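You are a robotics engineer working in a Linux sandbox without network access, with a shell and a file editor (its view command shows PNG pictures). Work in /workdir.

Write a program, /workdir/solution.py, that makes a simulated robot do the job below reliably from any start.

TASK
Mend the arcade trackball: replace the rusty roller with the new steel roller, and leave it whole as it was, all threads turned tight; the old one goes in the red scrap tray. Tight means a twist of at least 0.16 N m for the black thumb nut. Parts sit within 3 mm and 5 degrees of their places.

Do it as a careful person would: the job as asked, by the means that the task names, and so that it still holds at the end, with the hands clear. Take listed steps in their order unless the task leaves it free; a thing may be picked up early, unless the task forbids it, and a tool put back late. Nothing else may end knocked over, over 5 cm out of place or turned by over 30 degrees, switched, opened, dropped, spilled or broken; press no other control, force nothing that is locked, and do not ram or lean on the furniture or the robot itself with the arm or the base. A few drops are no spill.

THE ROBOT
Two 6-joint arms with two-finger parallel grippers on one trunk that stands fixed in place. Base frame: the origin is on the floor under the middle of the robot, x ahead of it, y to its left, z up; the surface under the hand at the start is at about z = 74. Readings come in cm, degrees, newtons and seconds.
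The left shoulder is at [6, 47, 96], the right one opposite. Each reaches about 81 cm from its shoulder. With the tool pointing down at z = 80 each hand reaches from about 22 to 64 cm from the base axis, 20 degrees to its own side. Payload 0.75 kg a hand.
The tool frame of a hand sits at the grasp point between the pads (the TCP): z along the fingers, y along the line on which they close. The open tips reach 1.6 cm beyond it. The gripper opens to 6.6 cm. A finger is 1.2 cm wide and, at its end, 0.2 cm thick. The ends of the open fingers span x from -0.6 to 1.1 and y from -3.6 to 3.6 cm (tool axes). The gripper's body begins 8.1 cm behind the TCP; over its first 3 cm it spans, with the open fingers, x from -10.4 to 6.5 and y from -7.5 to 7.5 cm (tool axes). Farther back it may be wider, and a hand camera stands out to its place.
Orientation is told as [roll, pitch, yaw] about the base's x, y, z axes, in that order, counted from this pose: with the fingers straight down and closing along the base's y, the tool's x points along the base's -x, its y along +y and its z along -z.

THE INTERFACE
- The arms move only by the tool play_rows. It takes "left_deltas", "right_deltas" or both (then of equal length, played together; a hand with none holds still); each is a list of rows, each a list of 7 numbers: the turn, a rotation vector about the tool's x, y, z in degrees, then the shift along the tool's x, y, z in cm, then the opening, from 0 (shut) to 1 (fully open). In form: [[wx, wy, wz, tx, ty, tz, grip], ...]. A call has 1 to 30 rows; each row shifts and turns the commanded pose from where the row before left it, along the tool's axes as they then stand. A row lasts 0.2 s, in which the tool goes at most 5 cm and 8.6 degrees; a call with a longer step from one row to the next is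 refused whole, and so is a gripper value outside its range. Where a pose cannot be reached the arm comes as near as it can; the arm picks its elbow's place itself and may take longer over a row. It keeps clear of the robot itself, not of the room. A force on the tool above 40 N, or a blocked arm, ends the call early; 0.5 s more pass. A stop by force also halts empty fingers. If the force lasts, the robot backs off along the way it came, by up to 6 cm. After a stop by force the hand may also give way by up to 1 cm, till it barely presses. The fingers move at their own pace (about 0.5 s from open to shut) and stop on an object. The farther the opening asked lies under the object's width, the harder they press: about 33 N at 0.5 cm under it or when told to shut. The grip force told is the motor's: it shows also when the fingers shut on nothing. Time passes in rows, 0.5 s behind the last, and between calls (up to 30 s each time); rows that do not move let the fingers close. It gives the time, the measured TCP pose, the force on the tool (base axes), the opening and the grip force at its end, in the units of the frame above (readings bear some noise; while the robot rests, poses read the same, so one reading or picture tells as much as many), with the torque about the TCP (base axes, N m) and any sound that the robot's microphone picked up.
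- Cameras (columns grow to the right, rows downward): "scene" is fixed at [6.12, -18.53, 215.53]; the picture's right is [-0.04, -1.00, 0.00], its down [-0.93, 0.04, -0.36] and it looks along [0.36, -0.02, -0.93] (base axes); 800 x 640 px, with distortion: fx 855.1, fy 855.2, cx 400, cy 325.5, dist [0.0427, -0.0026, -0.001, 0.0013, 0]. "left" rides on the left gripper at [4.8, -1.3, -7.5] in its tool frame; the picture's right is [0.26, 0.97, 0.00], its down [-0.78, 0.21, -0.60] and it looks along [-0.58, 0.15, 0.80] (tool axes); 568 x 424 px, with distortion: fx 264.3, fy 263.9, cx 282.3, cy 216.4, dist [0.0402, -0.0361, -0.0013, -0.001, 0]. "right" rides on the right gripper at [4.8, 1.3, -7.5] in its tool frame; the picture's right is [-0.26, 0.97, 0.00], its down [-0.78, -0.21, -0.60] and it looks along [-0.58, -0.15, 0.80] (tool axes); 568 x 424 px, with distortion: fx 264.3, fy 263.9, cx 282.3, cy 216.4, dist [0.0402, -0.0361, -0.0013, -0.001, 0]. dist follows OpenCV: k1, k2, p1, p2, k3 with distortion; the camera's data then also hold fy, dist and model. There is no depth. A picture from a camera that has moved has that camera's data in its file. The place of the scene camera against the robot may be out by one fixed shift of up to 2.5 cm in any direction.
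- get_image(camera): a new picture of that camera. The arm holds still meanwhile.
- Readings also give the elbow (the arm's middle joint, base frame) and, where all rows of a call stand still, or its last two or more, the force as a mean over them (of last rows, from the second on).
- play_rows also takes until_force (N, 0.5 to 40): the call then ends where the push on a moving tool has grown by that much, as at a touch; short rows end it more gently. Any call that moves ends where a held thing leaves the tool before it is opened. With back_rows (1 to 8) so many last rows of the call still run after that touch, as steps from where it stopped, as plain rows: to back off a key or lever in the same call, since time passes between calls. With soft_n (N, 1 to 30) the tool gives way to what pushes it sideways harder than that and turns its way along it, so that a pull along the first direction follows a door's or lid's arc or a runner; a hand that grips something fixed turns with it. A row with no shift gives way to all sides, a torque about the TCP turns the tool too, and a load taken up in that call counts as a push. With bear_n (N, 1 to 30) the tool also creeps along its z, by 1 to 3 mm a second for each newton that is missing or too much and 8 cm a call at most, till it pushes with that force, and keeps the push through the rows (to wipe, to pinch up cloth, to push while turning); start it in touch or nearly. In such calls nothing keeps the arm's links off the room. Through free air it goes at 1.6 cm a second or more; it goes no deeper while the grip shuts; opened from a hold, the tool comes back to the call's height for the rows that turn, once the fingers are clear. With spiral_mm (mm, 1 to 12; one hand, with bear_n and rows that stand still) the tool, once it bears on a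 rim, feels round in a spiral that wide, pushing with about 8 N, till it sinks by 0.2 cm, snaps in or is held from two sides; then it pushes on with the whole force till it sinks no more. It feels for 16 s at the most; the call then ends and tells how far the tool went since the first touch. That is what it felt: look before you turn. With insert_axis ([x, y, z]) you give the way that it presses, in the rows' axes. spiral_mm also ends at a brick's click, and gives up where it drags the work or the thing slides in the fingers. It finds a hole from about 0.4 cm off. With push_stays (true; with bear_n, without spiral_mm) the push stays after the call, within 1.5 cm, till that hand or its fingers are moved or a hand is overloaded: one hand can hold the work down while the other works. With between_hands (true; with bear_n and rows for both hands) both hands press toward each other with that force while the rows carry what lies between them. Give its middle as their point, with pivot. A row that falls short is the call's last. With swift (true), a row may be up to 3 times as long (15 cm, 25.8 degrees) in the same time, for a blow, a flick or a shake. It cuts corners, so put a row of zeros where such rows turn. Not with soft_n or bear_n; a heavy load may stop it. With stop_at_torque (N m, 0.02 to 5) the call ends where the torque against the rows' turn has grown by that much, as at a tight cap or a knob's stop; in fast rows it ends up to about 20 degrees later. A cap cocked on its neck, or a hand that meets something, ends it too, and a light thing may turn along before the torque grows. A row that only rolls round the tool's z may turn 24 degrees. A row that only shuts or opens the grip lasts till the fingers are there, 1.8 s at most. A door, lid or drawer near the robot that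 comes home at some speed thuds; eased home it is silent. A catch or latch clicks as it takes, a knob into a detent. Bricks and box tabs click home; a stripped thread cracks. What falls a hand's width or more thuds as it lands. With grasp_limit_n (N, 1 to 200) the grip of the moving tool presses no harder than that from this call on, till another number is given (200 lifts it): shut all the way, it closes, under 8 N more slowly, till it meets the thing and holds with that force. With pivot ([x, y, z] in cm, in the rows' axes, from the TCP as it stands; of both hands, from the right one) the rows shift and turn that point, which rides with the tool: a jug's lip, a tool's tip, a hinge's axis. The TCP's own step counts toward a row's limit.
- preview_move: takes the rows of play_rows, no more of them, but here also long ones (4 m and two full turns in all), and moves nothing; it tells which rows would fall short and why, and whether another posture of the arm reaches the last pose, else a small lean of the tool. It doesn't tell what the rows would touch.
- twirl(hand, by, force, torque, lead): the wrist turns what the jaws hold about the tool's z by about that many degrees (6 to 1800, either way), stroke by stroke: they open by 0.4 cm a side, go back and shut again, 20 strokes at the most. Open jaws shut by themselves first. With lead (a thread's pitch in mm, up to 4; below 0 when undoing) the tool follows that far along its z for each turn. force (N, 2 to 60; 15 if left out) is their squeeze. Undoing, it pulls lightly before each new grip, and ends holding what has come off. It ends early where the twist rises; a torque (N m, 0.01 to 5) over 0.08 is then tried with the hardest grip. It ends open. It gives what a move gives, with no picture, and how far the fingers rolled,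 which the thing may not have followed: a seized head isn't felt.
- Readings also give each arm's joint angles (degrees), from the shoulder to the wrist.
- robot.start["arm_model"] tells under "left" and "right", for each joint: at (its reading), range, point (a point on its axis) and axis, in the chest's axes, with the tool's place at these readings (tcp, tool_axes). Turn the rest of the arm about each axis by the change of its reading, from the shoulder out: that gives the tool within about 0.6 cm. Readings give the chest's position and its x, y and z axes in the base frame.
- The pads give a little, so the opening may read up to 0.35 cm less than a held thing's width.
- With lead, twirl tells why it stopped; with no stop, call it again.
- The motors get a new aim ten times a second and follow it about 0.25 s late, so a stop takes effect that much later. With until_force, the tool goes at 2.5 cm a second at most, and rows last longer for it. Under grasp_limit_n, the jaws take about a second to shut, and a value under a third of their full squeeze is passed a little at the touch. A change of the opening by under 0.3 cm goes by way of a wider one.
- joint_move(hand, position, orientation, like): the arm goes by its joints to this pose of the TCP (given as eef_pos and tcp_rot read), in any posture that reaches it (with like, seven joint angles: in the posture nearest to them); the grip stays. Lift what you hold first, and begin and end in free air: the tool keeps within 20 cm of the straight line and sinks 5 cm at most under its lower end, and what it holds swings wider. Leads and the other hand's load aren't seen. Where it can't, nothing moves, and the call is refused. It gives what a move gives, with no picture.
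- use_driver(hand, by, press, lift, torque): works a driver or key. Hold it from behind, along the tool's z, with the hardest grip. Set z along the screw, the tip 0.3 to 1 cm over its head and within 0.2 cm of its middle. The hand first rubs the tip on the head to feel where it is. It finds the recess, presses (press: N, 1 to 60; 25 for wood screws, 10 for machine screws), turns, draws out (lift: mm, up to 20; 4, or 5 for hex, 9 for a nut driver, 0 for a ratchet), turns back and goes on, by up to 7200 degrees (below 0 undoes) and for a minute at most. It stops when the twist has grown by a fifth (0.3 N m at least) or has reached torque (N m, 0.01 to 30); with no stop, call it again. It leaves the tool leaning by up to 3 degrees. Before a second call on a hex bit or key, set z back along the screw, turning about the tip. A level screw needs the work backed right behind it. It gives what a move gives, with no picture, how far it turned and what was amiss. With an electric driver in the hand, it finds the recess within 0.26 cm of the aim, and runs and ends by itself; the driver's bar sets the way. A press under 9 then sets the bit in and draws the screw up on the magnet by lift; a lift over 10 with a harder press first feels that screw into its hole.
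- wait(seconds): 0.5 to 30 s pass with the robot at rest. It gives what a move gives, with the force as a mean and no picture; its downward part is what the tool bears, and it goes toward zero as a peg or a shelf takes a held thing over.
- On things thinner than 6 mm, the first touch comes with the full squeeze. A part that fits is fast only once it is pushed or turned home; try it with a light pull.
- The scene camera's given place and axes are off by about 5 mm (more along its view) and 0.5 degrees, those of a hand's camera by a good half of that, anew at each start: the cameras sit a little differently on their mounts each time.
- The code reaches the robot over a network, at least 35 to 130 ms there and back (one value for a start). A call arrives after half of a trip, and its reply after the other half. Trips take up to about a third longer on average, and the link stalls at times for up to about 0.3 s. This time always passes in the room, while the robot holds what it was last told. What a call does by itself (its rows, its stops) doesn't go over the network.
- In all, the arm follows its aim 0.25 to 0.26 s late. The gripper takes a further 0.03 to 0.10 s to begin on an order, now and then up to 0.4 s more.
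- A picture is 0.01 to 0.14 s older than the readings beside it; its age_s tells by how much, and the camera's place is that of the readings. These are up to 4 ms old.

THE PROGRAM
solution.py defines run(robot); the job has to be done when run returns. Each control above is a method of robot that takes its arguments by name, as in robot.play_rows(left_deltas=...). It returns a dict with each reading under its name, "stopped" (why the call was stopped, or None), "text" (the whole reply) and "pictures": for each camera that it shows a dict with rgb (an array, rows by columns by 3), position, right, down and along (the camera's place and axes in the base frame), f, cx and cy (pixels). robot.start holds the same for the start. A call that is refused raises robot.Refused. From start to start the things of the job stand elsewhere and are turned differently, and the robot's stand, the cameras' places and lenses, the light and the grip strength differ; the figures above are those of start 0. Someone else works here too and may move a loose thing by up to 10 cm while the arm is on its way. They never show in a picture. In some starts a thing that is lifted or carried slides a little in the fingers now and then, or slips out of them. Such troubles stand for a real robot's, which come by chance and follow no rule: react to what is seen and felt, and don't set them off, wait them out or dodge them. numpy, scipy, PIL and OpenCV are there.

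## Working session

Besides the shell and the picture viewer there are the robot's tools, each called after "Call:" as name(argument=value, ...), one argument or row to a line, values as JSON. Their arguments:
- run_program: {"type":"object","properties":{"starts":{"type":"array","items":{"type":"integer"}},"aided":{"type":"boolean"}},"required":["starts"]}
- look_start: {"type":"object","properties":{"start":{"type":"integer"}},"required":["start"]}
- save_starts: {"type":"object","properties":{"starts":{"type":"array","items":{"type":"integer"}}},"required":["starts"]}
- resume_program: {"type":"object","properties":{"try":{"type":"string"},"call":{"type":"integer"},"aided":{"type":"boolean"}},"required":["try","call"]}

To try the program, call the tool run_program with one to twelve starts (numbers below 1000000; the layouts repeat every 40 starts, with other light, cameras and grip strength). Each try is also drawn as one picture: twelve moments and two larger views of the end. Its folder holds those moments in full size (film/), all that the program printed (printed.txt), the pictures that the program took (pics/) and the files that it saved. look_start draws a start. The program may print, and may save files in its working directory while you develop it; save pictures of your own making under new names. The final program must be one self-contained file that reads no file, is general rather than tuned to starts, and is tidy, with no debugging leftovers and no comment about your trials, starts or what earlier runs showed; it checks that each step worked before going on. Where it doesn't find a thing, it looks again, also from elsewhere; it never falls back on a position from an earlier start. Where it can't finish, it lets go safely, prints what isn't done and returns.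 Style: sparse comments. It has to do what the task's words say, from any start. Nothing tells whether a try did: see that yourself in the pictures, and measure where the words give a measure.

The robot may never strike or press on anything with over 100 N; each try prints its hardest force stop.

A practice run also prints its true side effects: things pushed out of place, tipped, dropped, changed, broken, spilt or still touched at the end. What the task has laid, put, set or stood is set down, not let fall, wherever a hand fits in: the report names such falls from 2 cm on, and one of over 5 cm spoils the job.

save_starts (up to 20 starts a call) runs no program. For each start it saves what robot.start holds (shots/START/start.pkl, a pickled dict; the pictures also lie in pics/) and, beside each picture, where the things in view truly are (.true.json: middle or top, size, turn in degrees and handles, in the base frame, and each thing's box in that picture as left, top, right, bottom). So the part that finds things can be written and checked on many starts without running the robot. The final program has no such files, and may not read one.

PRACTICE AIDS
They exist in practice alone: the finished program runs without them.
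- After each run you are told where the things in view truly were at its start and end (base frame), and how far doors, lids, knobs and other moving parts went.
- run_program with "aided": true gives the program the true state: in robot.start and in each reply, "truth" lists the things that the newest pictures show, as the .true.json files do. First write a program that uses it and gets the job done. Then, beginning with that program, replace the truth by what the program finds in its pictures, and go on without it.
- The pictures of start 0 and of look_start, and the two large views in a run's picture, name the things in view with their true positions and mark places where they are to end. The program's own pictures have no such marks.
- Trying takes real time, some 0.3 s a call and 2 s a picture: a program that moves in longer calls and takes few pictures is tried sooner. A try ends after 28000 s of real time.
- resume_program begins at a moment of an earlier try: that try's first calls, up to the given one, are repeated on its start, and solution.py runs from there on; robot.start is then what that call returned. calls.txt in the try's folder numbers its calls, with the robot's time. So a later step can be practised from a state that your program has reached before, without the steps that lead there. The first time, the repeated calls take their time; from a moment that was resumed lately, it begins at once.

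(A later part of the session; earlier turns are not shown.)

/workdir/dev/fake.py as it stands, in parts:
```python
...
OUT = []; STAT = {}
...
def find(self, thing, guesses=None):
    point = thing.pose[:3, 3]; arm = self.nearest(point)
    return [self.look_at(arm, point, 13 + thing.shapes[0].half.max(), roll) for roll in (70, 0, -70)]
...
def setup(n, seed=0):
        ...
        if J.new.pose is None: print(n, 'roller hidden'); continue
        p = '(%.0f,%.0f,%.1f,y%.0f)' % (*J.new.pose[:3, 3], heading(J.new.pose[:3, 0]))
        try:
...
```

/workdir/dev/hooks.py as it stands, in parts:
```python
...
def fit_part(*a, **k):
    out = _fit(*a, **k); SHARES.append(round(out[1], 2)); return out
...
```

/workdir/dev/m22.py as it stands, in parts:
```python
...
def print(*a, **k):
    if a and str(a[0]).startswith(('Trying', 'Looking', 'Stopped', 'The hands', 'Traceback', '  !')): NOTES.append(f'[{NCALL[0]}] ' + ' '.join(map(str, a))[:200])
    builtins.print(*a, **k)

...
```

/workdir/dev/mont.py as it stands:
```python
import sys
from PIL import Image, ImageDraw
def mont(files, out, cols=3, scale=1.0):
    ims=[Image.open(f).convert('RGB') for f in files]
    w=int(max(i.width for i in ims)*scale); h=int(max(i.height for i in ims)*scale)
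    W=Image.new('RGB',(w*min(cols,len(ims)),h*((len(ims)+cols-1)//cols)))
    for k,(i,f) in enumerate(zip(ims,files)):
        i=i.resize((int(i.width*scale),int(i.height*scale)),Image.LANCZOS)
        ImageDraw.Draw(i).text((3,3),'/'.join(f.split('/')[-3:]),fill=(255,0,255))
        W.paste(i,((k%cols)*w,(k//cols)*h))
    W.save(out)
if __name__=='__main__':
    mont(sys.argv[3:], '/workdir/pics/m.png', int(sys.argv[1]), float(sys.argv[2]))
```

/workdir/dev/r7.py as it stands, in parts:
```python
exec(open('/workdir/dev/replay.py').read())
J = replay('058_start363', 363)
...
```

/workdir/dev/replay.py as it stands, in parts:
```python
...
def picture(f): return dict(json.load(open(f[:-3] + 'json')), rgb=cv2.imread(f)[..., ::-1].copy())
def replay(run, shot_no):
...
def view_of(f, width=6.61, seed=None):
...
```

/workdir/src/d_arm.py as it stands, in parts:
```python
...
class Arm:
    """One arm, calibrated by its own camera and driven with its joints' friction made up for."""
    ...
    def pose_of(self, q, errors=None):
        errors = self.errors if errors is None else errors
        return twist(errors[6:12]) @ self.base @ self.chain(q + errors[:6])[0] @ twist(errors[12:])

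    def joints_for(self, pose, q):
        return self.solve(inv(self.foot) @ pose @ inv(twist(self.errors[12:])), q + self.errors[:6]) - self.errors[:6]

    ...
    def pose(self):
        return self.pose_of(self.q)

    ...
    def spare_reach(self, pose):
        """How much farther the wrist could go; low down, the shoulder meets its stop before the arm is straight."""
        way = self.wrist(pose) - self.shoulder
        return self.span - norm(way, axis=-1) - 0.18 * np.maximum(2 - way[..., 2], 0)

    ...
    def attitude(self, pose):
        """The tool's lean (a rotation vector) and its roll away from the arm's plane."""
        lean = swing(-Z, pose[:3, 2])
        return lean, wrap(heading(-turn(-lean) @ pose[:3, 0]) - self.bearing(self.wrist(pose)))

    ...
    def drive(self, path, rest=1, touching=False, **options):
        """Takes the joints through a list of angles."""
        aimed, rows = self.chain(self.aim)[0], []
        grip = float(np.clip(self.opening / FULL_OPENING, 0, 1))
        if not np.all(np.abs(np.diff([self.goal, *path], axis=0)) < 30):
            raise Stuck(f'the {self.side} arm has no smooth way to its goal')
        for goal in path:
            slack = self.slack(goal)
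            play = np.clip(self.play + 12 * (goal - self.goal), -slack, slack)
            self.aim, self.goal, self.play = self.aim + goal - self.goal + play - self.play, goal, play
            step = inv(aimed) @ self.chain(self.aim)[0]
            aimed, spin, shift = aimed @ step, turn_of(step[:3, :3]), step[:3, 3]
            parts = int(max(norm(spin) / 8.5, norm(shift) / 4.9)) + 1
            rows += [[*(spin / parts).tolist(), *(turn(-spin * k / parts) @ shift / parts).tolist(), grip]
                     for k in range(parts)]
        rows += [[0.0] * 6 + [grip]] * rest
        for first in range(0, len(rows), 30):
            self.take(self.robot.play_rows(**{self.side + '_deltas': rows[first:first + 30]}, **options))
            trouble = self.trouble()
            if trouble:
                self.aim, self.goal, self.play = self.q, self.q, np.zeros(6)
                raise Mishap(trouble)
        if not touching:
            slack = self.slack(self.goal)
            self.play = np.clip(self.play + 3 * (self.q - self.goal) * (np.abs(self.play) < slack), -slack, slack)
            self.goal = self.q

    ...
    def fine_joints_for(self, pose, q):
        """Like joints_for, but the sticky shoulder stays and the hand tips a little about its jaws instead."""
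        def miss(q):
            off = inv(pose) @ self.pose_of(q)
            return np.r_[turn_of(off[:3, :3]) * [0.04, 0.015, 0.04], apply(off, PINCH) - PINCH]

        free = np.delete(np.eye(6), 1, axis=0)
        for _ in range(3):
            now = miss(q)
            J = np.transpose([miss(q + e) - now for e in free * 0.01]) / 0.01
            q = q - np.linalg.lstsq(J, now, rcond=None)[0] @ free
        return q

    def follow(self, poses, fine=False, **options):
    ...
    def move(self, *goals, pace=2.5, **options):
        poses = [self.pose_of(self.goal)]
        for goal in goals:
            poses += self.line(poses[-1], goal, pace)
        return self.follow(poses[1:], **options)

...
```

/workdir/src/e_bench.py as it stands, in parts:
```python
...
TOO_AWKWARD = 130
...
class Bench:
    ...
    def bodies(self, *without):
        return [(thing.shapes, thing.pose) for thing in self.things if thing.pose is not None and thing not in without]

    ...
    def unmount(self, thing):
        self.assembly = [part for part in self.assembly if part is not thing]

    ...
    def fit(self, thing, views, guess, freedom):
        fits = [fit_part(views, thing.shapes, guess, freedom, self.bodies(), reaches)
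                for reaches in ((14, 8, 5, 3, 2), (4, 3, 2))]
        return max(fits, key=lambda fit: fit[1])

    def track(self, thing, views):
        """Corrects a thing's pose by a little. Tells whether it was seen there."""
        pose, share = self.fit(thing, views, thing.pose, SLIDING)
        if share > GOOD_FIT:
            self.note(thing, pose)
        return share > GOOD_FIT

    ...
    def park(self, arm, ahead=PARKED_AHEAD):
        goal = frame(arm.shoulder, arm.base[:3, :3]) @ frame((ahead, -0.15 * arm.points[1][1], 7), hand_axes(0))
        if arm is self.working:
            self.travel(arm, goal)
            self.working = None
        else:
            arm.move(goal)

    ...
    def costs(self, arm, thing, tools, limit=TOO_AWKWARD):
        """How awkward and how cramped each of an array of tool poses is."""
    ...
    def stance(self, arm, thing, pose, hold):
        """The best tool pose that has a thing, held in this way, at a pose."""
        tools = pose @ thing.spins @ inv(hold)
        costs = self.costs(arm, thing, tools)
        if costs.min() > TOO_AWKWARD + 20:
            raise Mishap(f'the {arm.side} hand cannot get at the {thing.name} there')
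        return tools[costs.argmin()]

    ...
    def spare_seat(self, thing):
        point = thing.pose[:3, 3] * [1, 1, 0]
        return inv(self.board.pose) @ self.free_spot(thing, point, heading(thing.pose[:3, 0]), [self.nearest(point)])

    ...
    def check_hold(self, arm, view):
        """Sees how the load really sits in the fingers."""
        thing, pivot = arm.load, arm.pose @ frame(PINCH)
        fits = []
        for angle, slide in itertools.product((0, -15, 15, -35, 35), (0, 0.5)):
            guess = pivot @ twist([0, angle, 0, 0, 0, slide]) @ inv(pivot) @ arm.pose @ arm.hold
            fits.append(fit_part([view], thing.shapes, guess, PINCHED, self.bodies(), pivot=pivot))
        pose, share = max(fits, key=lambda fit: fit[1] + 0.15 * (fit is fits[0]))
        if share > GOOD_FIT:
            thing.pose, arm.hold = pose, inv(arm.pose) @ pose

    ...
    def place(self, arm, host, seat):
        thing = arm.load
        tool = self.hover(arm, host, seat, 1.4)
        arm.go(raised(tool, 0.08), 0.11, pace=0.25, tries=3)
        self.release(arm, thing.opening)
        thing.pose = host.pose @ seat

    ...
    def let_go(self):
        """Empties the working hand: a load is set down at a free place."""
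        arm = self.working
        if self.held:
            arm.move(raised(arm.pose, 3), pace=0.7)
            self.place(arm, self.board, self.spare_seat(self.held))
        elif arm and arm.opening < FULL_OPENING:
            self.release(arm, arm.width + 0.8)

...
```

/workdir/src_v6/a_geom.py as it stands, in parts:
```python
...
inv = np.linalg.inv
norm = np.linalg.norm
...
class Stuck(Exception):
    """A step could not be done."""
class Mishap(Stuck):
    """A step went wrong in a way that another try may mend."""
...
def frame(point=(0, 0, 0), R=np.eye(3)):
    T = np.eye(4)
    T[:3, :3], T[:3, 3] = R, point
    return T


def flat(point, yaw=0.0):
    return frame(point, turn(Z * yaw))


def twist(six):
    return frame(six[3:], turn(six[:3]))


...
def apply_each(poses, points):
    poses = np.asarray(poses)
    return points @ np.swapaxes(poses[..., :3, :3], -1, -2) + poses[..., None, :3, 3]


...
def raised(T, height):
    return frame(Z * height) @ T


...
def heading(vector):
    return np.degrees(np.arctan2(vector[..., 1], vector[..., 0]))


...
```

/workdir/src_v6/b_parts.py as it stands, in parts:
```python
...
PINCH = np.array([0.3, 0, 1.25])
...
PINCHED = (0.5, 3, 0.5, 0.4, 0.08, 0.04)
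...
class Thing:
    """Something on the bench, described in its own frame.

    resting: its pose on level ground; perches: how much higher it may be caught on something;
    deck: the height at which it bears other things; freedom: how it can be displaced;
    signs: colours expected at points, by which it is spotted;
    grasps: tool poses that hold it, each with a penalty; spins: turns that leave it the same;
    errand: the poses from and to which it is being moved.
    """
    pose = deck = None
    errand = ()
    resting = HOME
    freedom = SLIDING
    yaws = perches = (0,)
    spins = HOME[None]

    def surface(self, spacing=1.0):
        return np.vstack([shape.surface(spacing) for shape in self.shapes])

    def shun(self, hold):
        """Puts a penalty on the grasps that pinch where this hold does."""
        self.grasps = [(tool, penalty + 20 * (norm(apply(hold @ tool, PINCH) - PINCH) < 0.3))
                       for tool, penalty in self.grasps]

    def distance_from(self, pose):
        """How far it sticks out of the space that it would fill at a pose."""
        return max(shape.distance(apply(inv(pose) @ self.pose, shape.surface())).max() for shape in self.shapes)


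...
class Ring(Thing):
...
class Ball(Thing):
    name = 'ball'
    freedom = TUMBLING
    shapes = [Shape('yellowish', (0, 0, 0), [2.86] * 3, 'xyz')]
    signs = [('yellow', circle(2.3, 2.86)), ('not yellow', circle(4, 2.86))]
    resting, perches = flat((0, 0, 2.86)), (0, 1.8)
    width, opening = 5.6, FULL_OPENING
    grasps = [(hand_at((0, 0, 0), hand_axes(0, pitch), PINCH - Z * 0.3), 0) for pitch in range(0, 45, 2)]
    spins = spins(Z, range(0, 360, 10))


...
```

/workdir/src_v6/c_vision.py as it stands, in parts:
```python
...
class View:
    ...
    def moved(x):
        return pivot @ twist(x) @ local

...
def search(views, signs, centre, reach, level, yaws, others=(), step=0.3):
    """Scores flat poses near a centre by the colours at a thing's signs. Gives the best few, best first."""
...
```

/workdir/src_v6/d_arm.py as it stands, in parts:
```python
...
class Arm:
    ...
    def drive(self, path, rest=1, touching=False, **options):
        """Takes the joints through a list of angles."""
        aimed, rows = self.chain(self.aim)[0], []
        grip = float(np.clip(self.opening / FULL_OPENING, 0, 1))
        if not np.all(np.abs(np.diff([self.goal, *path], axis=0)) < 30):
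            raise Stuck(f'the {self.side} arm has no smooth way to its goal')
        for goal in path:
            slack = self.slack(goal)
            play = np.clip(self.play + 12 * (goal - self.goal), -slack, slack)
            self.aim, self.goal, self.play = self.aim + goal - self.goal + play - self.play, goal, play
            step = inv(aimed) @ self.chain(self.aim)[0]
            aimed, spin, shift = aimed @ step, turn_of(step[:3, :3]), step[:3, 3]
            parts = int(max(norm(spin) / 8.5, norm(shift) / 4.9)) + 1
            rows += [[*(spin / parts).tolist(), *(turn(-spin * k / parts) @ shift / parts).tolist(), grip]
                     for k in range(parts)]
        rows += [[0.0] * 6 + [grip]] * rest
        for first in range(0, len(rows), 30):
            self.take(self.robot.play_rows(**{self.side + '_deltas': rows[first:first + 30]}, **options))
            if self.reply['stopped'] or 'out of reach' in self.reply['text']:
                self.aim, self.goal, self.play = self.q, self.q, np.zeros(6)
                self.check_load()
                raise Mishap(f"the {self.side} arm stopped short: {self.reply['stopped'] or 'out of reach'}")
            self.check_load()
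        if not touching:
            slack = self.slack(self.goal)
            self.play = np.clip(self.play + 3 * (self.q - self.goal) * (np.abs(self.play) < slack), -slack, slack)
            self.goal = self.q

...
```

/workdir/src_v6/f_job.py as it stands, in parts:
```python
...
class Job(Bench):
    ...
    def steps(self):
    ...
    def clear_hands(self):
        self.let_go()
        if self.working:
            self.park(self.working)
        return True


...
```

View /workdir/runs/063_start379/film.png

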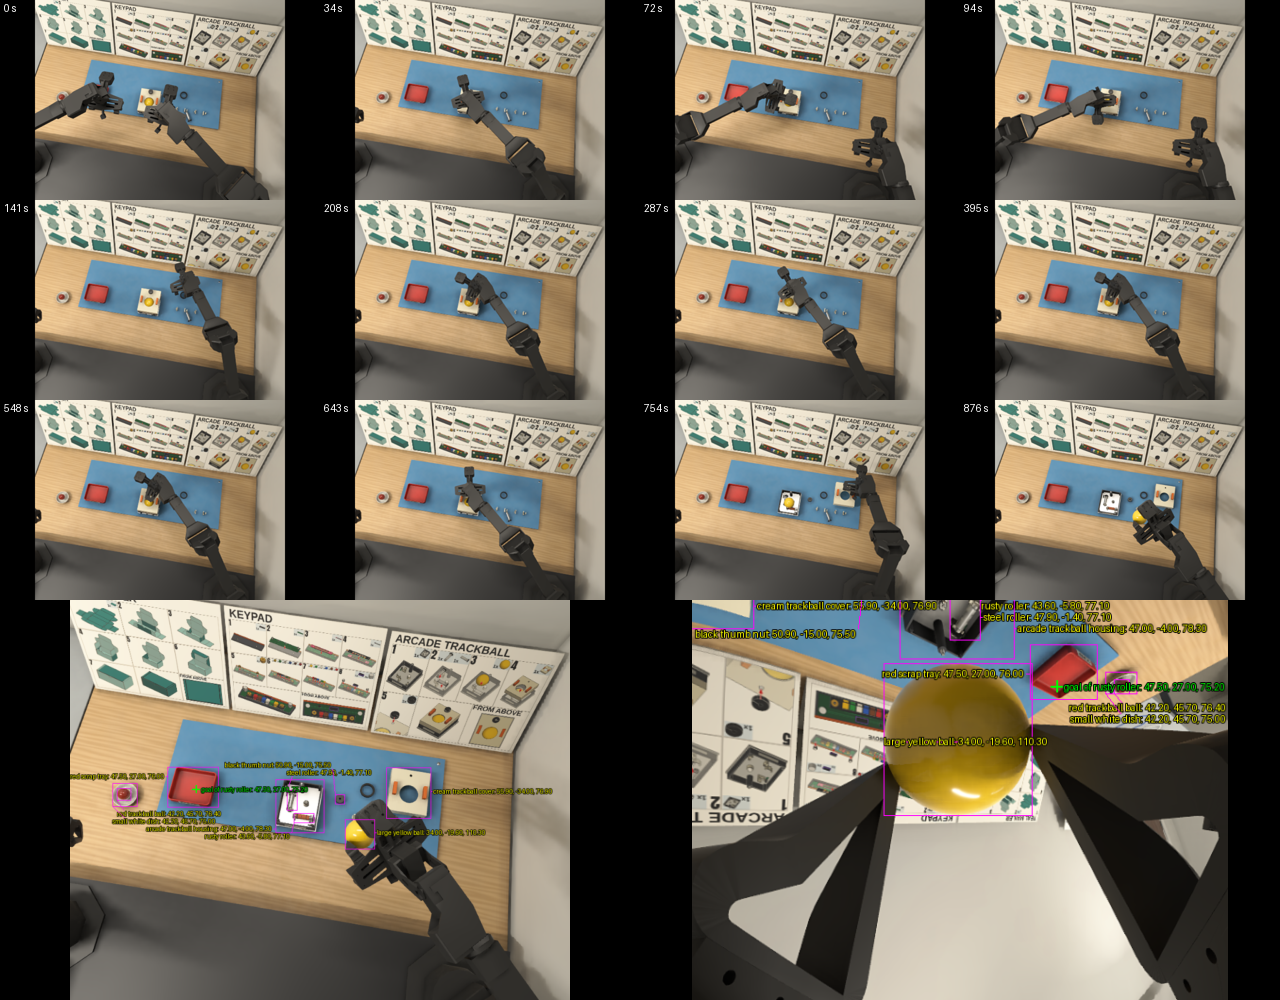

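```bash
cd /workdir && cat > dev/calls.py <<'EOF'
import glob, os, sys
def show(run, lo, hi):
    calls = [l.split() for l in open(f'runs/{run}/calls.txt')]
    pics = sorted((os.path.basename(f) for f in glob.glob(f'runs/{run}/pics/*.png') if not os.path.basename(f).startswith('000')), key=lambda f: int(f.split('_')[0]))
    it = iter(pics); t0 = 0
    for n, t, _, name in calls:
        p = next(it) if name == 'get_image' else ''
        if lo <= int(n) <= hi: print(f'{n}:{float(t) - t0:.1f}{" " + p if p else ""}', end=' | ')
        t0 = float(t)
    print()
show(sys.argv[1], int(sys.argv[2]), int(sys.argv[3]))
EOF
python3 dev/calls.py 063_start379 455 521; P=runs/063_start379/pics; python3 dev/mont.py 3 0.85 $(ls $P/*.png | tail -6)
```

```text
455:1.5 | 456:1.9 | 457:4.0 | 458:1.1 | 459:0.1 510_right.png | 460:3.3 | 461:1.0 | 462:0.2 513_right.png | 463:3.5 | 464:1.0 | 465:0.2 516_right.png | 466:4.0 | 467:1.1 | 468:0.1 520_right.png | 469:2.7 | 470:1.0 | 471:0.2 523_right.png | 472:2.5 | 473:1.0 | 474:0.2 526_right.png | 475:2.4 | 476:1.0 | 477:0.3 529_right.png | 478:1.3 | 479:1.7 | 480:1.2 | 481:1.3 | 482:1.2 | 483:1.3 | 484:1.2 | 485:1.3 | 486:1.0 | 487:0.2 539_right.png | 488:1.3 | 489:1.8 | 490:1.3 | 491:1.3 | 492:1.2 | 493:1.3 | 494:1.5 | 495:1.6 | 496:5.3 | 497:1.1 | 498:0.1 550_right.png | 499:2.3 | 500:1.2 | 501:1.9 | 502:5.2 | 503:1.1 | 504:0.2 557_right.png | 505:2.0 | 506:1.2 | 507:1.3 | 508:1.3 | 509:1.0 | 510:0.2 563_right.png | 511:2.0 | 512:1.8 | 513:1.9 | 514:1.9 | 515:1.9 | 516:1.8 | 517:1.9 | 518:1.8 | 519:1.9 | 520:1.8 | 521:1.9 | 
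```

View /workdir/pics/m.png

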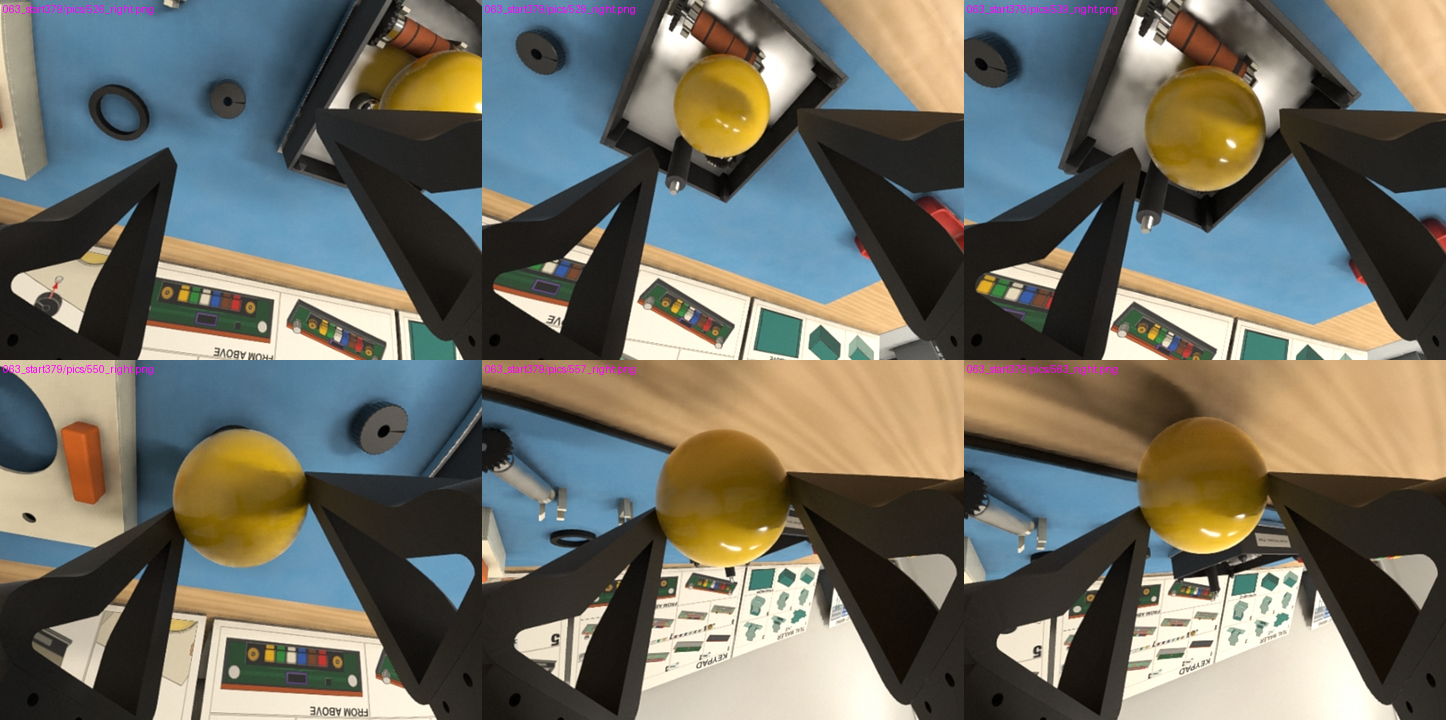

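Call:
save_starts(
  starts=[379],
)

```text
shots/379: start.pkl, pics/000_scene.true.json, pics/000_right.true.json, pics/000_left.true.json
```

```bash
cd /workdir && cat > dev/r8.py <<'EOF'
exec(open('/workdir/dev/replay.py').read())
J = replay('063_start379', 379)
for t in (J.cover, J.ball, J.nut): J.unmount(t)
J.cover.pose = flat((9.05, -30, 2.7)); J.nut.pose = flat((4.9, -11, .7))
arm = J.right
v = view_of(539); J.track(J.ball, [v])
tool = arm.pose_of(v.q) @ frame(Z * 1.8)
arm.load, arm.hold = J.ball, inv(tool) @ J.ball.pose
print('hold', arm.hold[:3, 3], 'att', arm.attitude(tool))
for n in (550, 557, 563):
    v = view_of(n, 5.6); arm.q = arm.goal = v.q; J.ball.pose = arm.pose @ arm.hold; before = J.ball.pose
    pivot = arm.pose @ frame(PINCH)
    for angle, slide in itertools.product((0, -15, 15, -35, 35), (0, 0.5)):
        guess = pivot @ twist([0, angle, 0, 0, 0, slide]) @ inv(pivot) @ arm.pose @ arm.hold
        T, s = fit_part([v], J.ball.shapes, guess, PINCHED, J.bodies(), pivot=pivot)
        print('   ', angle, slide, '%.2f' % s, (inv(arm.pose) @ T)[:3, 3])
    T, s = fit_part([v], J.ball.shapes, before, (1, 1, 1, .5, .5, .5), J.bodies(), pivot=pivot); print('   free', s, (inv(arm.pose) @ T)[:3, 3])
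    J.check_hold(arm, v)
    print(n, 'ball', J.ball.pose[:3, 3], J.ball.pose[:3, 2], 'att', arm.attitude(arm.pose), arm.q)
    if n == 550:
        tool = raised(J.stance(arm, J.ball, J.ring.pose @ Ring.seat, arm.hold), 1.4)
        arm.move(tool, pace=.6); print('goal att', arm.attitude(tool), arm.q, arm.spare_reach(tool))
        for d in np.r_[np.eye(3), -np.eye(3)] * .5: print(d, arm.fine_joints_for(frame(d) @ tool, arm.q) - arm.q, arm.joints_for(frame(d) @ tool, arm.q) - arm.q)
EOF
python3 dev/r8.py
python3 - <<'EOF'
import glob, re, numpy as np
rows = []
for f in sorted(glob.glob('/workdir/runs/0[34]*/printed.txt')):
    for l in open(f):
        m = re.search(r'hold ([a-z ]+) (\d\.\d\d) \[([^\]]+)\] (.*)', l)
        if m:
            d = np.array(m[3].split(), float); rows.append((m[1], float(m[2]), d))
            if np.linalg.norm(d[:3]) > 5 or np.linalg.norm(d[3:]) > .3: print(f.split('/')[-2], l.strip()[:150])
for n in set(r[0] for r in rows): print(n, len([r for r in rows if r[0] == n]), np.percentile([r[1] for r in rows if r[0] == n], (0, 5, 25, 50, 95)))
EOF
```

```text
hold [ 0.29 -0.02  0.88] att (array([ 2.74, -2.34,  0.  ]), np.float64(3.1660739842764656))
    0 0 0.34 [0.45 0.02 0.9 ]
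    0 0.5 0.98 [ 0.39 -0.02  1.42]
    -15 0 0.33 [0.45 0.03 0.91]
    -15 0.5 0.98 [ 0.39 -0.02  1.42]
    15 0 0.34 [0.45 0.02 0.92]
    15 0.5 0.99 [ 0.39 -0.02  1.42]
    -35 0 0.35 [0.44 0.01 0.96]
    -35 0.5 0.99 [ 0.38 -0.02  1.42]
    35 0 0.37 [0.44 0.02 0.99]
    35 0.5 0.99 [ 0.38 -0.02  1.42]
   free 0.9902912621359223 [ 0.39 -0.02  1.42]
550 ball [  8.59 -18.39   6.03] [0.48 0.27 0.83] att (array([ 2.73, -3.42,  0.  ]), np.float64(3.9323626802587057)) [25.95 45.92 64.67  2.04 66.9  -8.58]
goal att (array([ 18.99, -32.82,   0.  ]), np.float64(4.937148133704397)) [ 24.86  33.52 102.3   27.17   8.85 -34.16] 17.801093776563743
[0.5 0.  0. ] [  -0.01    0.      6.77  124.08    0.4  -123.53] [-0.28  0.6  -1.21 -0.88  0.64  0.68]
[0.  0.5 0. ] [ 0.82  0.    1.22 -6.75 -4.    7.39] [ 0.61  0.28 -0.57 -3.62  0.09  4.09]
[0.  0.  0.5] [  0.11   0.    -4.04 -15.94   8.33  16.01] [-0.   -0.67 -0.02 -2.24  0.62  2.26]
[-0.5 -0.  -0. ] [  0.38   0.    -2.65 -15.07   6.81  15.3 ] [ 0.29 -0.59  1.19  0.99 -0.63 -0.79]
[-0.  -0.5 -0. ] [-0.59  0.   -1.43 -7.66  3.72  7.18] [-0.62 -0.27  0.55  3.68 -0.05 -4.15]
[-0.  -0.  -0.5] [  0.01   0.     0.59  50.01  -9.3  -50.04] [ 0.    0.68  0.    2.64 -0.6  -2.66]
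    0 0 0.95 [ 0.35 -0.01  1.45]
    0 0.5 0.41 [ 0.29 -0.01  1.89]
    -15 0 0.94 [ 0.35 -0.01  1.45]
    -15 0.5 0.43 [ 0.28 -0.    1.93]
    15 0 0.96 [ 0.36 -0.01  1.45]
    15 0.5 0.47 [ 0.29 -0.    1.82]
    -35 0 0.92 [ 0.35 -0.01  1.45]
    -35 0.5 0.43 [0.28 0.   1.93]
    35 0 0.93 [ 0.36 -0.01  1.44]
    35 0.5 0.81 [ 0.33 -0.03  1.68]
   free 0.9509803921568627 [ 0.35 -0.01  1.46]
557 ball [-12.08 -15.22   5.81] [-0.01 -0.01  1.  ] att (array([ 29.03, -25.21,   0.  ]), np.float64(7.055325669181826)) [  41.56   13.12  138.59  156.08   12.77 -165.3 ]
    0 0 0.32 [0.68 0.06 1.46]
    0 0.5 0.68 [ 0.72 -0.01  1.97]
    -15 0 0.19 [0.64 0.   1.47]
    -15 0.5 0.74 [ 0.64 -0.02  2.05]
    15 0 0.24 [ 0.73 -0.05  1.44]
    15 0.5 0.70 [ 0.72 -0.01  1.96]
    -35 0 0.25 [ 0.56 -0.05  1.46]
    -35 0.5 0.68 [ 0.71 -0.01  1.97]
    35 0 0.22 [ 0.73 -0.03  1.39]
    35 0.5 0.83 [ 0.73 -0.    1.95]
   free 0.8095238095238095 [ 0.63 -0.02  2.07]
563 ball [-12.15 -15.12   2.72] [0.36 0.41 0.84] att (array([ 29.5 , -25.81,   0.  ]), np.float64(6.748265810803616)) [  41.88   18.56  139.11  166.17   19.06 -175.36]
030_start6 343     hold thumb nut 0.97 [ 0.03  6.4   0.01 -0.63 -0.09  0.21] err[ 0.28  0.05 -0.32] t6/1
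031_start0 324     hold thumb nut 1.00 [-0.03  7.13  0.02 -0.42 -0.1   0.42] err[ 0.39 -0.02 -0.3 ] t7/2
031_start0 448     hold rusty roller 0.93 [-0.   -0.86  0.17  0.03  0.02 -0.37] err[-0.14 -0.05  0.34] y-0 t4/5
031_start0 556     hold new roller 0.80 [-0.05 -0.99 -0.35  0.02  0.04 -0.32] err[-0.05 -0.08  0.29] y-0 t-0/8
031_start37 356     hold thumb nut 0.94 [-0.02  9.08  0.01 -0.36 -0.06  0.43] err[ 0.45  0.18 -0.2 ] t8/1
031_start5 396     hold thumb nut 0.93 [-0.    9.66 -0.01 -0.38 -0.03  0.33] err[ 0.31  0.18 -0.23] t9/1
031_start6 260     hold thumb nut 0.97 [ 0.02  2.93  0.01 -0.32 -0.04  0.35] err[ 0.26  0.03 -0.38] t3/1
038_start36 412     hold ball 0.29 [ -0.03 -38.64   0.     0.01   0.     0.71] err[-0.1  -0.09  0.11] t39/1
040_start10 304     hold thumb nut 0.50 [-0.33 30.1   0.1  -0.26 -0.13 -0.  ] err[ 0.4   0.01 -0.45] t30/29
040_start28 408     hold thumb nut 0.38 [  0.08 -15.27   0.    -0.65  -0.02   0.51] err[ 0.32  0.26 -0.58] t16/22
040_start9 377     hold thumb nut 0.55 [ -0.1  -12.07  -0.01  -0.18  -0.03   0.  ] err[ 0.1  -0.06 -0.15] t13/11
041_start33 440     hold cover 0.48 [ 0.01  0.64 -0.1  -0.   -0.    0.48] err[-0.04 -0.01  0.11] y-1 t1/1
044_start126 331     hold cover 0.58 [-0.38 -0.08 -0.32  0.02 -0.04  0.41] err[-0.01 -0.03 -0.04] y-0 t1/0
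044_start127 720     hold new roller 0.59 [-0.02  0.58 -0.03 -0.07  0.02  0.5 ] err[ 0.12  0.1  -0.44] y0 t1/11
045_start136 368     hold thumb nut 0.80 [-0.04  1.6   0.01  0.31  0.06  0.01] err[-0.26 -0.13  0.32] t1/3
045_start138 801     hold thumb nut 0.98 [ 0.13 -2.34 -0.02 -0.35  0.07 -0.01] err[ 0.05  0.01 -0.13] t2/2
045_start141 537     hold ball 0.28 [ -0.03 -39.51   0.04   0.04   0.01   0.71] err[-0.03 -0.03  0.03] t40/1
045_start141 813     hold ball 0.32 [ 0.   36.68 -0.06  0.02  0.02  0.23] err[-0.09  0.    0.02] t36/41
045_start144 400     hold cover 0.55 [-0.14 -0.05 -0.13  0.04  0.03  0.45] err[-0.09 -0.04  0.02] y-0 t1/1
048_start145 854     hold thumb nut 0.81 [-0.01  2.33  0.    0.31  0.04  0.01] err[-0.25 -0.23  0.25] t2/3
048_start154 437     hold cover 0.43 [-0.01 -0.05 -0.25 -0.03 -0.02  0.46] err[ 0.02 -0.   -0.08] y0 t1/0
048_start154 866     hold cover 0.44 [ 0.1   0.14 -0.15 -0.01 -0.02  0.45] err[-0.03  0.04  0.04] y-0 t0/1
thumb nut 232 [0.25   0.7055 0.83   0.91   1.    ]
rusty roller 184 [0.29 0.62 0.7  0.76 0.88]
ball 185 [0.15 0.77 0.85 0.95 0.98]
cover 210 [0.43 0.81 0.9  0.94 0.98]
new roller 132 [0.49   0.5655 0.66   0.71   0.85  ]
```

```bash
cd /workdir && cp -r src src_v7 && python3 - <<'EOF'
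def edit(p, *pairs):
    s = open(p).read()
    for old, new in pairs:
        assert s.count(old) == 1, old
        s = s.replace(old, new)
    open(p, 'w').write(s)
edit('src/b_parts.py',
('''    errand: the poses from and to which it is being moved.
''', '''    tilts: how far it may tip in the fingers; errand: the poses from and to which it is being moved.
'''),
('''    yaws = perches = (0,)
''', '''    yaws = perches = (0,)
    tilts = (0, -15, 15, -35, 35)
'''),
('''    resting, perches = flat((0, 0, 2.86)), (0, 1.8)
''', '''    resting, perches = flat((0, 0, 2.86)), (0, 1.8)
    tilts = (0,)
'''))
edit('src/e_bench.py',
('''        """Sees how the load really sits in the fingers."""
''', '''        """Sees how the load really sits in the fingers, believing the least change that explains the picture."""
'''),
('''        for angle, slide in itertools.product((0, -15, 15, -35, 35), (0, 0.5)):
            guess = pivot @ twist([0, angle, 0, 0, 0, slide]) @ inv(pivot) @ arm.pose @ arm.hold
            fits.append(fit_part([view], thing.shapes, guess, PINCHED, self.bodies(), pivot=pivot))
        pose, share = max(fits, key=lambda fit: fit[1] + 0.15 * (fit is fits[0]))
''', '''        for tilt, slide in itertools.product(thing.tilts, (0, 0.5)):
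            guess = pivot @ twist([0, tilt, 0, 0, 0, slide]) @ inv(pivot) @ arm.pose @ arm.hold
            doubt = 0.25 if tilt else 0.15 if slide else 0
            fits.append((*fit_part([view], thing.shapes, guess, PINCHED, self.bodies(), pivot=pivot), doubt))
        pose, share, _ = max(fits, key=lambda fit: fit[1] - fit[2])
'''),
('''        """Empties the working hand: a load is set down at a free place."""
        arm = self.working
        if self.held:
            arm.move(raised(arm.pose, 3), pace=0.7)
            self.place(arm, self.board, self.spare_seat(self.held))
''', '''        """Empties the working hand: a load is set down at a free place, as it hangs if it cannot be levelled."""
        arm, thing = self.working, self.held
        if thing:
            arm.move(raised(arm.pose, max(7 - thing.pose[2, 3], 0)), pace=0.7)
            seat = self.spare_seat(thing)
            if self.costs(arm, thing, self.board.pose @ seat @ thing.spins @ inv(arm.hold)).min() > TOO_AWKWARD:
                hanging = frame(seat[:3, 3], (inv(self.board.pose) @ thing.pose)[:3, :3])
                lowest = apply_each([seat, hanging], thing.surface())[..., 2].min(1)
                seat = raised(hanging, lowest[0] - lowest[1])
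            self.place(arm, self.board, seat)
'''))
edit('src/d_arm.py',
('''            raise Stuck(f'the {self.side} arm has no smooth way to its goal')''', '''            raise Mishap(f'the {self.side} arm has no smooth way to its goal')'''),
('''        free = np.delete(np.eye(6), 1, axis=0)
''', '''        free, exact = np.delete(np.eye(6), 1, axis=0), self.joints_for(pose, q)
'''),
('''            q = q - np.linalg.lstsq(J, now, rcond=None)[0] @ free
        return q
''', '''            q = q - np.linalg.lstsq(J, now, rcond=None)[0] @ free
        return q if np.abs(q - exact).max() < 20 else exact
'''))
EOF
sed -i 's/    self.check_load()/    self.trouble()/' dev/fake.py
python3 - <<'EOF'
import glob, re, numpy as np
for f in sorted(glob.glob('/workdir/runs/04[4-8]*/printed.txt')):
    for l in open(f):
        m = re.search(r'(inspect|track) .*err\[([^\]]+)\](?: y(-?\d+))? t(-?\d+)/(\d*)', l)
        if m:
            d = np.array(m[2].split(), float)
            if np.linalg.norm(d[:2]) > .45 or abs(d[2]) > .45 or abs(int(m[3] or 0)) > 6 or (m[5] and abs(abs(int(m[4])) - int(m[5])) > 8 and 'roller' not in l and 'ball' not in l): print(f.split('/')[-2], l.strip()[:170])
        m = re.search(r'picked .* lean (\d+)', l)
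        if m and int(m[1]) > 27: print(f.split('/')[-2], l.strip()[:150])
        if '!' in l and 'thud' not in l and 'left the tool' not in l: print(f.split('/')[-2], l.strip()[:190])
EOF
```

```text
044_start127 824     track cover 0.00 0.00 err[-5.71 -1.22  0.05] y2 t0/0
045_start135 809     track housing 0.47 0.36 err[-0.7 -0.  -0. ] y-0 t0/0
045_start135 908     track housing 0.52 0.37 err[-0.73 -0.03 -0.  ] y-0 t0/0
045_start137 793     track thumb nut 0.15 0.12 err[-0.38  1.1   0.05] t2/0
045_start138 ! 823 ['stopped in row 1 (right hand): the force on the tool passed its limit at 40 N (the readings are from after the stop); the commanded pose is now the measured one']
045_start138 [823]   ! 823 ['stopped in row 1 (right hand): the force on the tool passed its limit at 40 N (the readings are from after the stop); the commanded pose is now the measured one']
045_start140 ! 1457 ["right hand out of reach, approached as far as the arm can: row 1 (row 1: the arm can't take that pose from this posture; short by 0.0 cm and 3.0 degrees)"]
045_start140 [1457]   ! 1457 ["right hand out of reach, approached as far as the arm can: row 1 (row 1: the arm can't take that pose from this posture; short by 0.0 cm and 3.0 degrees)"]
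048_start149 815     track housing 0.43 0.34 err[-0.69 -0.03 -0.  ] y0 t0/0
```

```bash
cd /workdir && cat > dev/r9.py <<'EOF'
"""how straight the wrist gets, and how far the fine solver strays, over the layouts"""
_n = __name__; __name__ = 'x'
exec(open('/workdir/dev/fake.py').read())
_d = Arm.drive
def d(self, path, *a, **k):
    for q in path:
        if abs(q[4]) < STAT.get('bend', (999,))[0]: STAT['bend'] = (int(abs(q[4])), STAT['step'])
    return _d(self, path, *a, **k)
Arm.drive = d
_f = Arm.fine_joints_for
def f(self, pose, q):
    o = _f(self, pose, q); e = np.abs(o - self.joints_for(pose, q)).max()
    STAT['fine'] = max(STAT.get('fine', 0), round(e, 1) if e > 0 else 99); return o
Arm.fine_joints_for = f
for n in map(int, sys.argv[1:]):
    STAT.clear(); J = setup(n, 1)
    p = '(%.0f,%.0f,%.1f,y%.0f)' % (*J.new.pose[:3, 3], heading(J.new.pose[:3, 0]))
    try:
        for a in J.arms: J.park(a)
        J.find(J.new)
        for STAT['step'], (name, g) in list(enumerate(J.steps()))[1:]: g()
        J.clear_hands()
    except Stuck as e: OUT.append('STUCK ' + str(e))
    print(n, p, [o for o in OUT if 'new' in o or 'STUCK' in o], STAT['bend'], STAT['fine'], flush=True)
EOF
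(OMP_NUM_THREADS=1 timeout 500 python3 dev/r9.py $(seq 0 19) > /tmp/a.txt 2>&1 & OMP_NUM_THREADS=1 timeout 500 python3 dev/r9.py $(seq 20 39) > /tmp/b.txt 2>&1; wait); cat /tmp/a.txt /tmp/b.txt
```

```text
The twist on the thumb nut reads 0.50 N m.
The twist on the thumb nut reads 0.50 N m.
The trackball stands 0.00 cm from its place.
0 (1,-24,0.9,y-55) ['new:r8/12'] (46, 2) 3.1
The twist on the thumb nut reads 0.50 N m.
The twist on the thumb nut reads 0.50 N m.
The trackball stands 0.00 cm from its place.
1 (4,-20,0.9,y-57) ['new:r4/4', 'new:r8/1'] (37, 1) 8.3
The twist on the thumb nut reads 0.50 N m.
The twist on the thumb nut reads 0.50 N m.
The trackball stands 0.00 cm from its place.
2 (-11,-8,0.1,y159) ['new:r7/1'] (46, 5) 1.6
The twist on the thumb nut reads 0.50 N m.
The twist on the thumb nut reads 0.50 N m.
The trackball stands 0.00 cm from its place.
3 (-10,-19,0.1,y103) ['new:r6/10'] (33, 1) 7.5
The twist on the thumb nut reads 0.50 N m.
The twist on the thumb nut reads 0.50 N m.
The trackball stands 0.00 cm from its place.
4 (5,-17,0.9,y45) ['new:r6/6', 'new:r9/6'] (34, 1) 7.9
The twist on the thumb nut reads 0.50 N m.
The twist on the thumb nut reads 0.50 N m.
The trackball stands 0.00 cm from its place.
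5 (-2,-14,0.9,y-144) ['new:r38/10'] (43, 1) 6.7
The twist on the thumb nut reads 0.50 N m.
The twist on the thumb nut reads 0.50 N m.
The trackball stands 0.00 cm from its place.
6 (-5,-12,0.9,y95) ['new:r11/2'] (43, 5) 3.3
The twist on the thumb nut reads 0.50 N m.
The twist on the thumb nut reads 0.50 N m.
The trackball stands 0.00 cm from its place.
7 (4,-15,0.9,y100) ['new:r3/3', 'new:r9/1'] (33, 1) 7.8
The twist on the thumb nut reads 0.50 N m.
The twist on the thumb nut reads 0.50 N m.
The trackball stands 0.00 cm from its place.
8 (9,-14,1.3,y82) ['new:r3/3', 'new:r9/1'] (43, 5) 2.0
The twist on the thumb nut reads 0.50 N m.
The twist on the thumb nut reads 0.50 N m.
The trackball stands 0.00 cm from its place.
9 (-1,10,0.9,y-18) ['new:l4/4', 'new:r7/1'] (37, 1) 7.4
The twist on the thumb nut reads 0.50 N m.
The twist on the thumb nut reads 0.50 N m.
The trackball stands 0.00 cm from its place.
10 (14,5,0.9,y-131) ['new:r23/22'] (44, 5) 1.9
The twist on the thumb nut reads 0.50 N m.
The twist on the thumb nut reads 0.50 N m.
The trackball stands 0.00 cm from its place.
11 (-11,3,0.1,y-170) ['new:r7/1'] (36, 1) 8.7
The twist on the thumb nut reads 0.50 N m.
The twist on the thumb nut reads 0.50 N m.
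The trackball stands 0.00 cm from its place.
12 (-2,-10,0.9,y-84) ['new:r7/1'] (46, 1) 6.6
The twist on the thumb nut reads 0.50 N m.
The twist on the thumb nut reads 0.50 N m.
The trackball stands 0.00 cm from its place.
13 (8,10,0.9,y-92) ['new:l58/24', 'new:r6/1'] (42, 5) 6.0
The twist on the thumb nut reads 0.50 N m.
The twist on the thumb nut reads 0.50 N m.
The trackball stands 0.00 cm from its place.
14 (-11,0,0.1,y-169) ['new:r7/1'] (32, 1) 7.9
The twist on the thumb nut reads 0.50 N m.
The twist on the thumb nut reads 0.50 N m.
The trackball stands 0.00 cm from its place.
15 (-11,3,0.1,y37) ['new:r10/1'] (35, 1) 7.7
The twist on the thumb nut reads 0.50 N m.
The twist on the thumb nut reads 0.50 N m.
The trackball stands 0.00 cm from its place.
16 (4,-10,0.9,y37) ['new:r3/12'] (32, 1) 7.8
The twist on the thumb nut reads 0.50 N m.
The twist on the thumb nut reads 0.50 N m.
The trackball stands 0.00 cm from its place.
17 (11,-15,0.9,y110) ['new:r4/14', 'new:r16/2'] (34, 1) 7.6
The twist on the thumb nut reads 0.50 N m.
The twist on the thumb nut reads 0.50 N m.
The trackball stands 0.00 cm from its place.
18 (-7,-15,0.7,y177) ['new:r6/12'] (44, 5) 6.0
The twist on the thumb nut reads 0.50 N m.
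The twist on the thumb nut reads 0.50 N m.
The trackball stands 0.00 cm from its place.
19 (-3,-22,0.9,y-153) ['new:r0/7'] (32, 1) 7.6
The twist on the thumb nut reads 0.50 N m.
The twist on the thumb nut reads 0.50 N m.
The trackball stands 0.00 cm from its place.
20 (7,-17,1.3,y136) ['new:r4/4', 'new:r7/1'] (28, 1) 7.9
The twist on the thumb nut reads 0.50 N m.
The twist on the thumb nut reads 0.50 N m.
The trackball stands 0.00 cm from its place.
21 (8,-12,0.9,y-18) ['new:r3/3', 'new:r9/1'] (25, 1) 8.9
The twist on the thumb nut reads 0.50 N m.
The twist on the thumb nut reads 0.50 N m.
The trackball stands 0.00 cm from its place.
22 (12,-1,0.9,y-94) ['new:r31/30'] (44, 5) 4.0
The twist on the thumb nut reads 0.50 N m.
The twist on the thumb nut reads 0.50 N m.
The trackball stands 0.00 cm from its place.
23 (1,-24,0.9,y-77) ['new:r8/1'] (31, 1) 7.4
The twist on the thumb nut reads 0.50 N m.
The twist on the thumb nut reads 0.50 N m.
The trackball stands 0.00 cm from its place.
24 (-3,-11,0.9,y0) ['new:r9/1'] (41, 5) 5.6
The twist on the thumb nut reads 0.50 N m.
The twist on the thumb nut reads 0.50 N m.
The trackball stands 0.00 cm from its place.
25 (-5,-26,0.9,y87) ['new:r24/2'] (31, 1) 7.4
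The twist on the thumb nut reads 0.50 N m.
The twist on the thumb nut reads 0.50 N m.
The trackball stands 0.00 cm from its place.
26 (2,-18,0.9,y-102) ['new:r2/1', 'new:r7/1'] (37, 1) 8.3
The twist on the thumb nut reads 0.50 N m.
The twist on the thumb nut reads 0.50 N m.
The trackball stands 0.00 cm from its place.
27 (-1,-23,0.9,y-156) ['new:r1/8'] (41, 1) 7.9
The twist on the thumb nut reads 0.50 N m.
The twist on the thumb nut reads 0.50 N m.
The trackball stands 0.00 cm from its place.
28 (-6,-24,0.9,y-118) ['new:r46/12'] (39, 1) 6.4
The twist on the thumb nut reads 0.50 N m.
The twist on the thumb nut reads 0.50 N m.
The trackball stands 0.00 cm from its place.
29 (-4,-26,0.9,y-177) ['new:r6/1'] (40, 1) 7.1
The twist on the thumb nut reads 0.50 N m.
The twist on the thumb nut reads 0.50 N m.
The trackball stands 0.00 cm from its place.
30 (13,-8,0.9,y109) ['new:r16/2'] (49, 1) 5.0
The twist on the thumb nut reads 0.50 N m.
The twist on the thumb nut reads 0.50 N m.
The trackball stands 0.00 cm from its place.
31 (11,-12,0.9,y162) ['new:r8/8', 'new:r10/9'] (40, 1) 6.2
The twist on the thumb nut reads 0.50 N m.
The twist on the thumb nut reads 0.50 N m.
The trackball stands 0.00 cm from its place.
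32 (-5,-23,0.7,y-167) ['new:r7/2'] (33, 1) 7.8
The twist on the thumb nut reads 0.50 N m.
The twist on the thumb nut reads 0.50 N m.
The trackball stands 0.00 cm from its place.
33 (-6,-24,0.9,y-57) ['new:r45/14', 'new:r6/1'] (31, 5) 7.2
The twist on the thumb nut reads 0.50 N m.
The twist on the thumb nut reads 0.50 N m.
The trackball stands 0.00 cm from its place.
34 (7,-22,0.9,y-175) ['new:r3/3', 'new:r6/1'] (37, 1) 7.9
The twist on the thumb nut reads 0.50 N m.
The twist on the thumb nut reads 0.50 N m.
The trackball stands 0.00 cm from its place.
35 (12,-13,0.9,y111) ['new:r3/6', 'new:r9/1'] (33, 1) 7.1
The twist on the thumb nut reads 0.50 N m.
The twist on the thumb nut reads 0.50 N m.
The trackball stands 0.00 cm from its place.
36 (11,7,0.9,y-108) ['new:r55/47', 'new:r2/46'] (28, 5) 3.3
The twist on the thumb nut reads 0.50 N m.
The twist on the thumb nut reads 0.50 N m.
The trackball stands 0.00 cm from its place.
37 (-11,3,0.1,y6) ['new:r9/1'] (47, 1) 6.0
The twist on the thumb nut reads 0.50 N m.
The twist on the thumb nut reads 0.50 N m.
The trackball stands 0.00 cm from its place.
38 (4,-22,0.9,y158) ['new:r1/1', 'new:r7/1'] (43, 1) 7.8
The twist on the thumb nut reads 0.50 N m.
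The twist on the thumb nut reads 0.50 N m.
The trackball stands 0.00 cm from its place.
39 (5,-21,0.9,y-147) ['new:r0/1', 'new:r6/1'] (40, 1) 7.7
```

```bash
cd /workdir && cat src/[a-z]_*.py > final_v4.py && python3 -m py_compile final_v4.py && awk 'length>120' final_v4.py | wc -l && wc -l final_v4.py && diff final_v3.py final_v4.py
```

```text
0
1618 final_v4.py
235c235
<     errand: the poses from and to which it is being moved.
---
>     tilts: how far it may tip in the fingers; errand: the poses from and to which it is being moved.
241a242
>     tilts = (0, -15, 15, -35, 35)
318a320
>     tilts = (0,)
708c710
<             raise Stuck(f'the {self.side} arm has no smooth way to its goal')
---
>             raise Mishap(f'the {self.side} arm has no smooth way to its goal')
748c750
<         free = np.delete(np.eye(6), 1, axis=0)
---
>         free, exact = np.delete(np.eye(6), 1, axis=0), self.joints_for(pose, q)
753c755
<         return q
---
>         return q if np.abs(q - exact).max() < 20 else exact
1251c1253
<         """Sees how the load really sits in the fingers."""
---
>         """Sees how the load really sits in the fingers, believing the least change that explains the picture."""
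1254,1257c1256,1260
<         for angle, slide in itertools.product((0, -15, 15, -35, 35), (0, 0.5)):
<             guess = pivot @ twist([0, angle, 0, 0, 0, slide]) @ inv(pivot) @ arm.pose @ arm.hold
<             fits.append(fit_part([view], thing.shapes, guess, PINCHED, self.bodies(), pivot=pivot))
<         pose, share = max(fits, key=lambda fit: fit[1] + 0.15 * (fit is fits[0]))
---
>         for tilt, slide in itertools.product(thing.tilts, (0, 0.5)):
>             guess = pivot @ twist([0, tilt, 0, 0, 0, slide]) @ inv(pivot) @ arm.pose @ arm.hold
>             doubt = 0.25 if tilt else 0.15 if slide else 0
>             fits.append((*fit_part([view], thing.shapes, guess, PINCHED, self.bodies(), pivot=pivot), doubt))
>         pose, share, _ = max(fits, key=lambda fit: fit[1] - fit[2])
1308,1312c1311,1320
<         """Empties the working hand: a load is set down at a free place."""
<         arm = self.working
<         if self.held:
<             arm.move(raised(arm.pose, 3), pace=0.7)
<             self.place(arm, self.board, self.spare_seat(self.held))
---
>         """Empties the working hand: a load is set down at a free place, as it hangs if it cannot be levelled."""
>         arm, thing = self.working, self.held
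>         if thing:
>             arm.move(raised(arm.pose, max(7 - thing.pose[2, 3], 0)), pace=0.7)
>             seat = self.spare_seat(thing)
>             if self.costs(arm, thing, self.board.pose @ seat @ thing.spins @ inv(arm.hold)).min() > TOO_AWKWARD:
>                 hanging = frame(seat[:3, 3], (inv(self.board.pose) @ thing.pose)[:3, :3])
>                 lowest = apply_each([seat, hanging], thing.surface())[..., 2].min(1)
>                 seat = raised(hanging, lowest[0] - lowest[1])
>             self.place(arm, self.board, seat)
```

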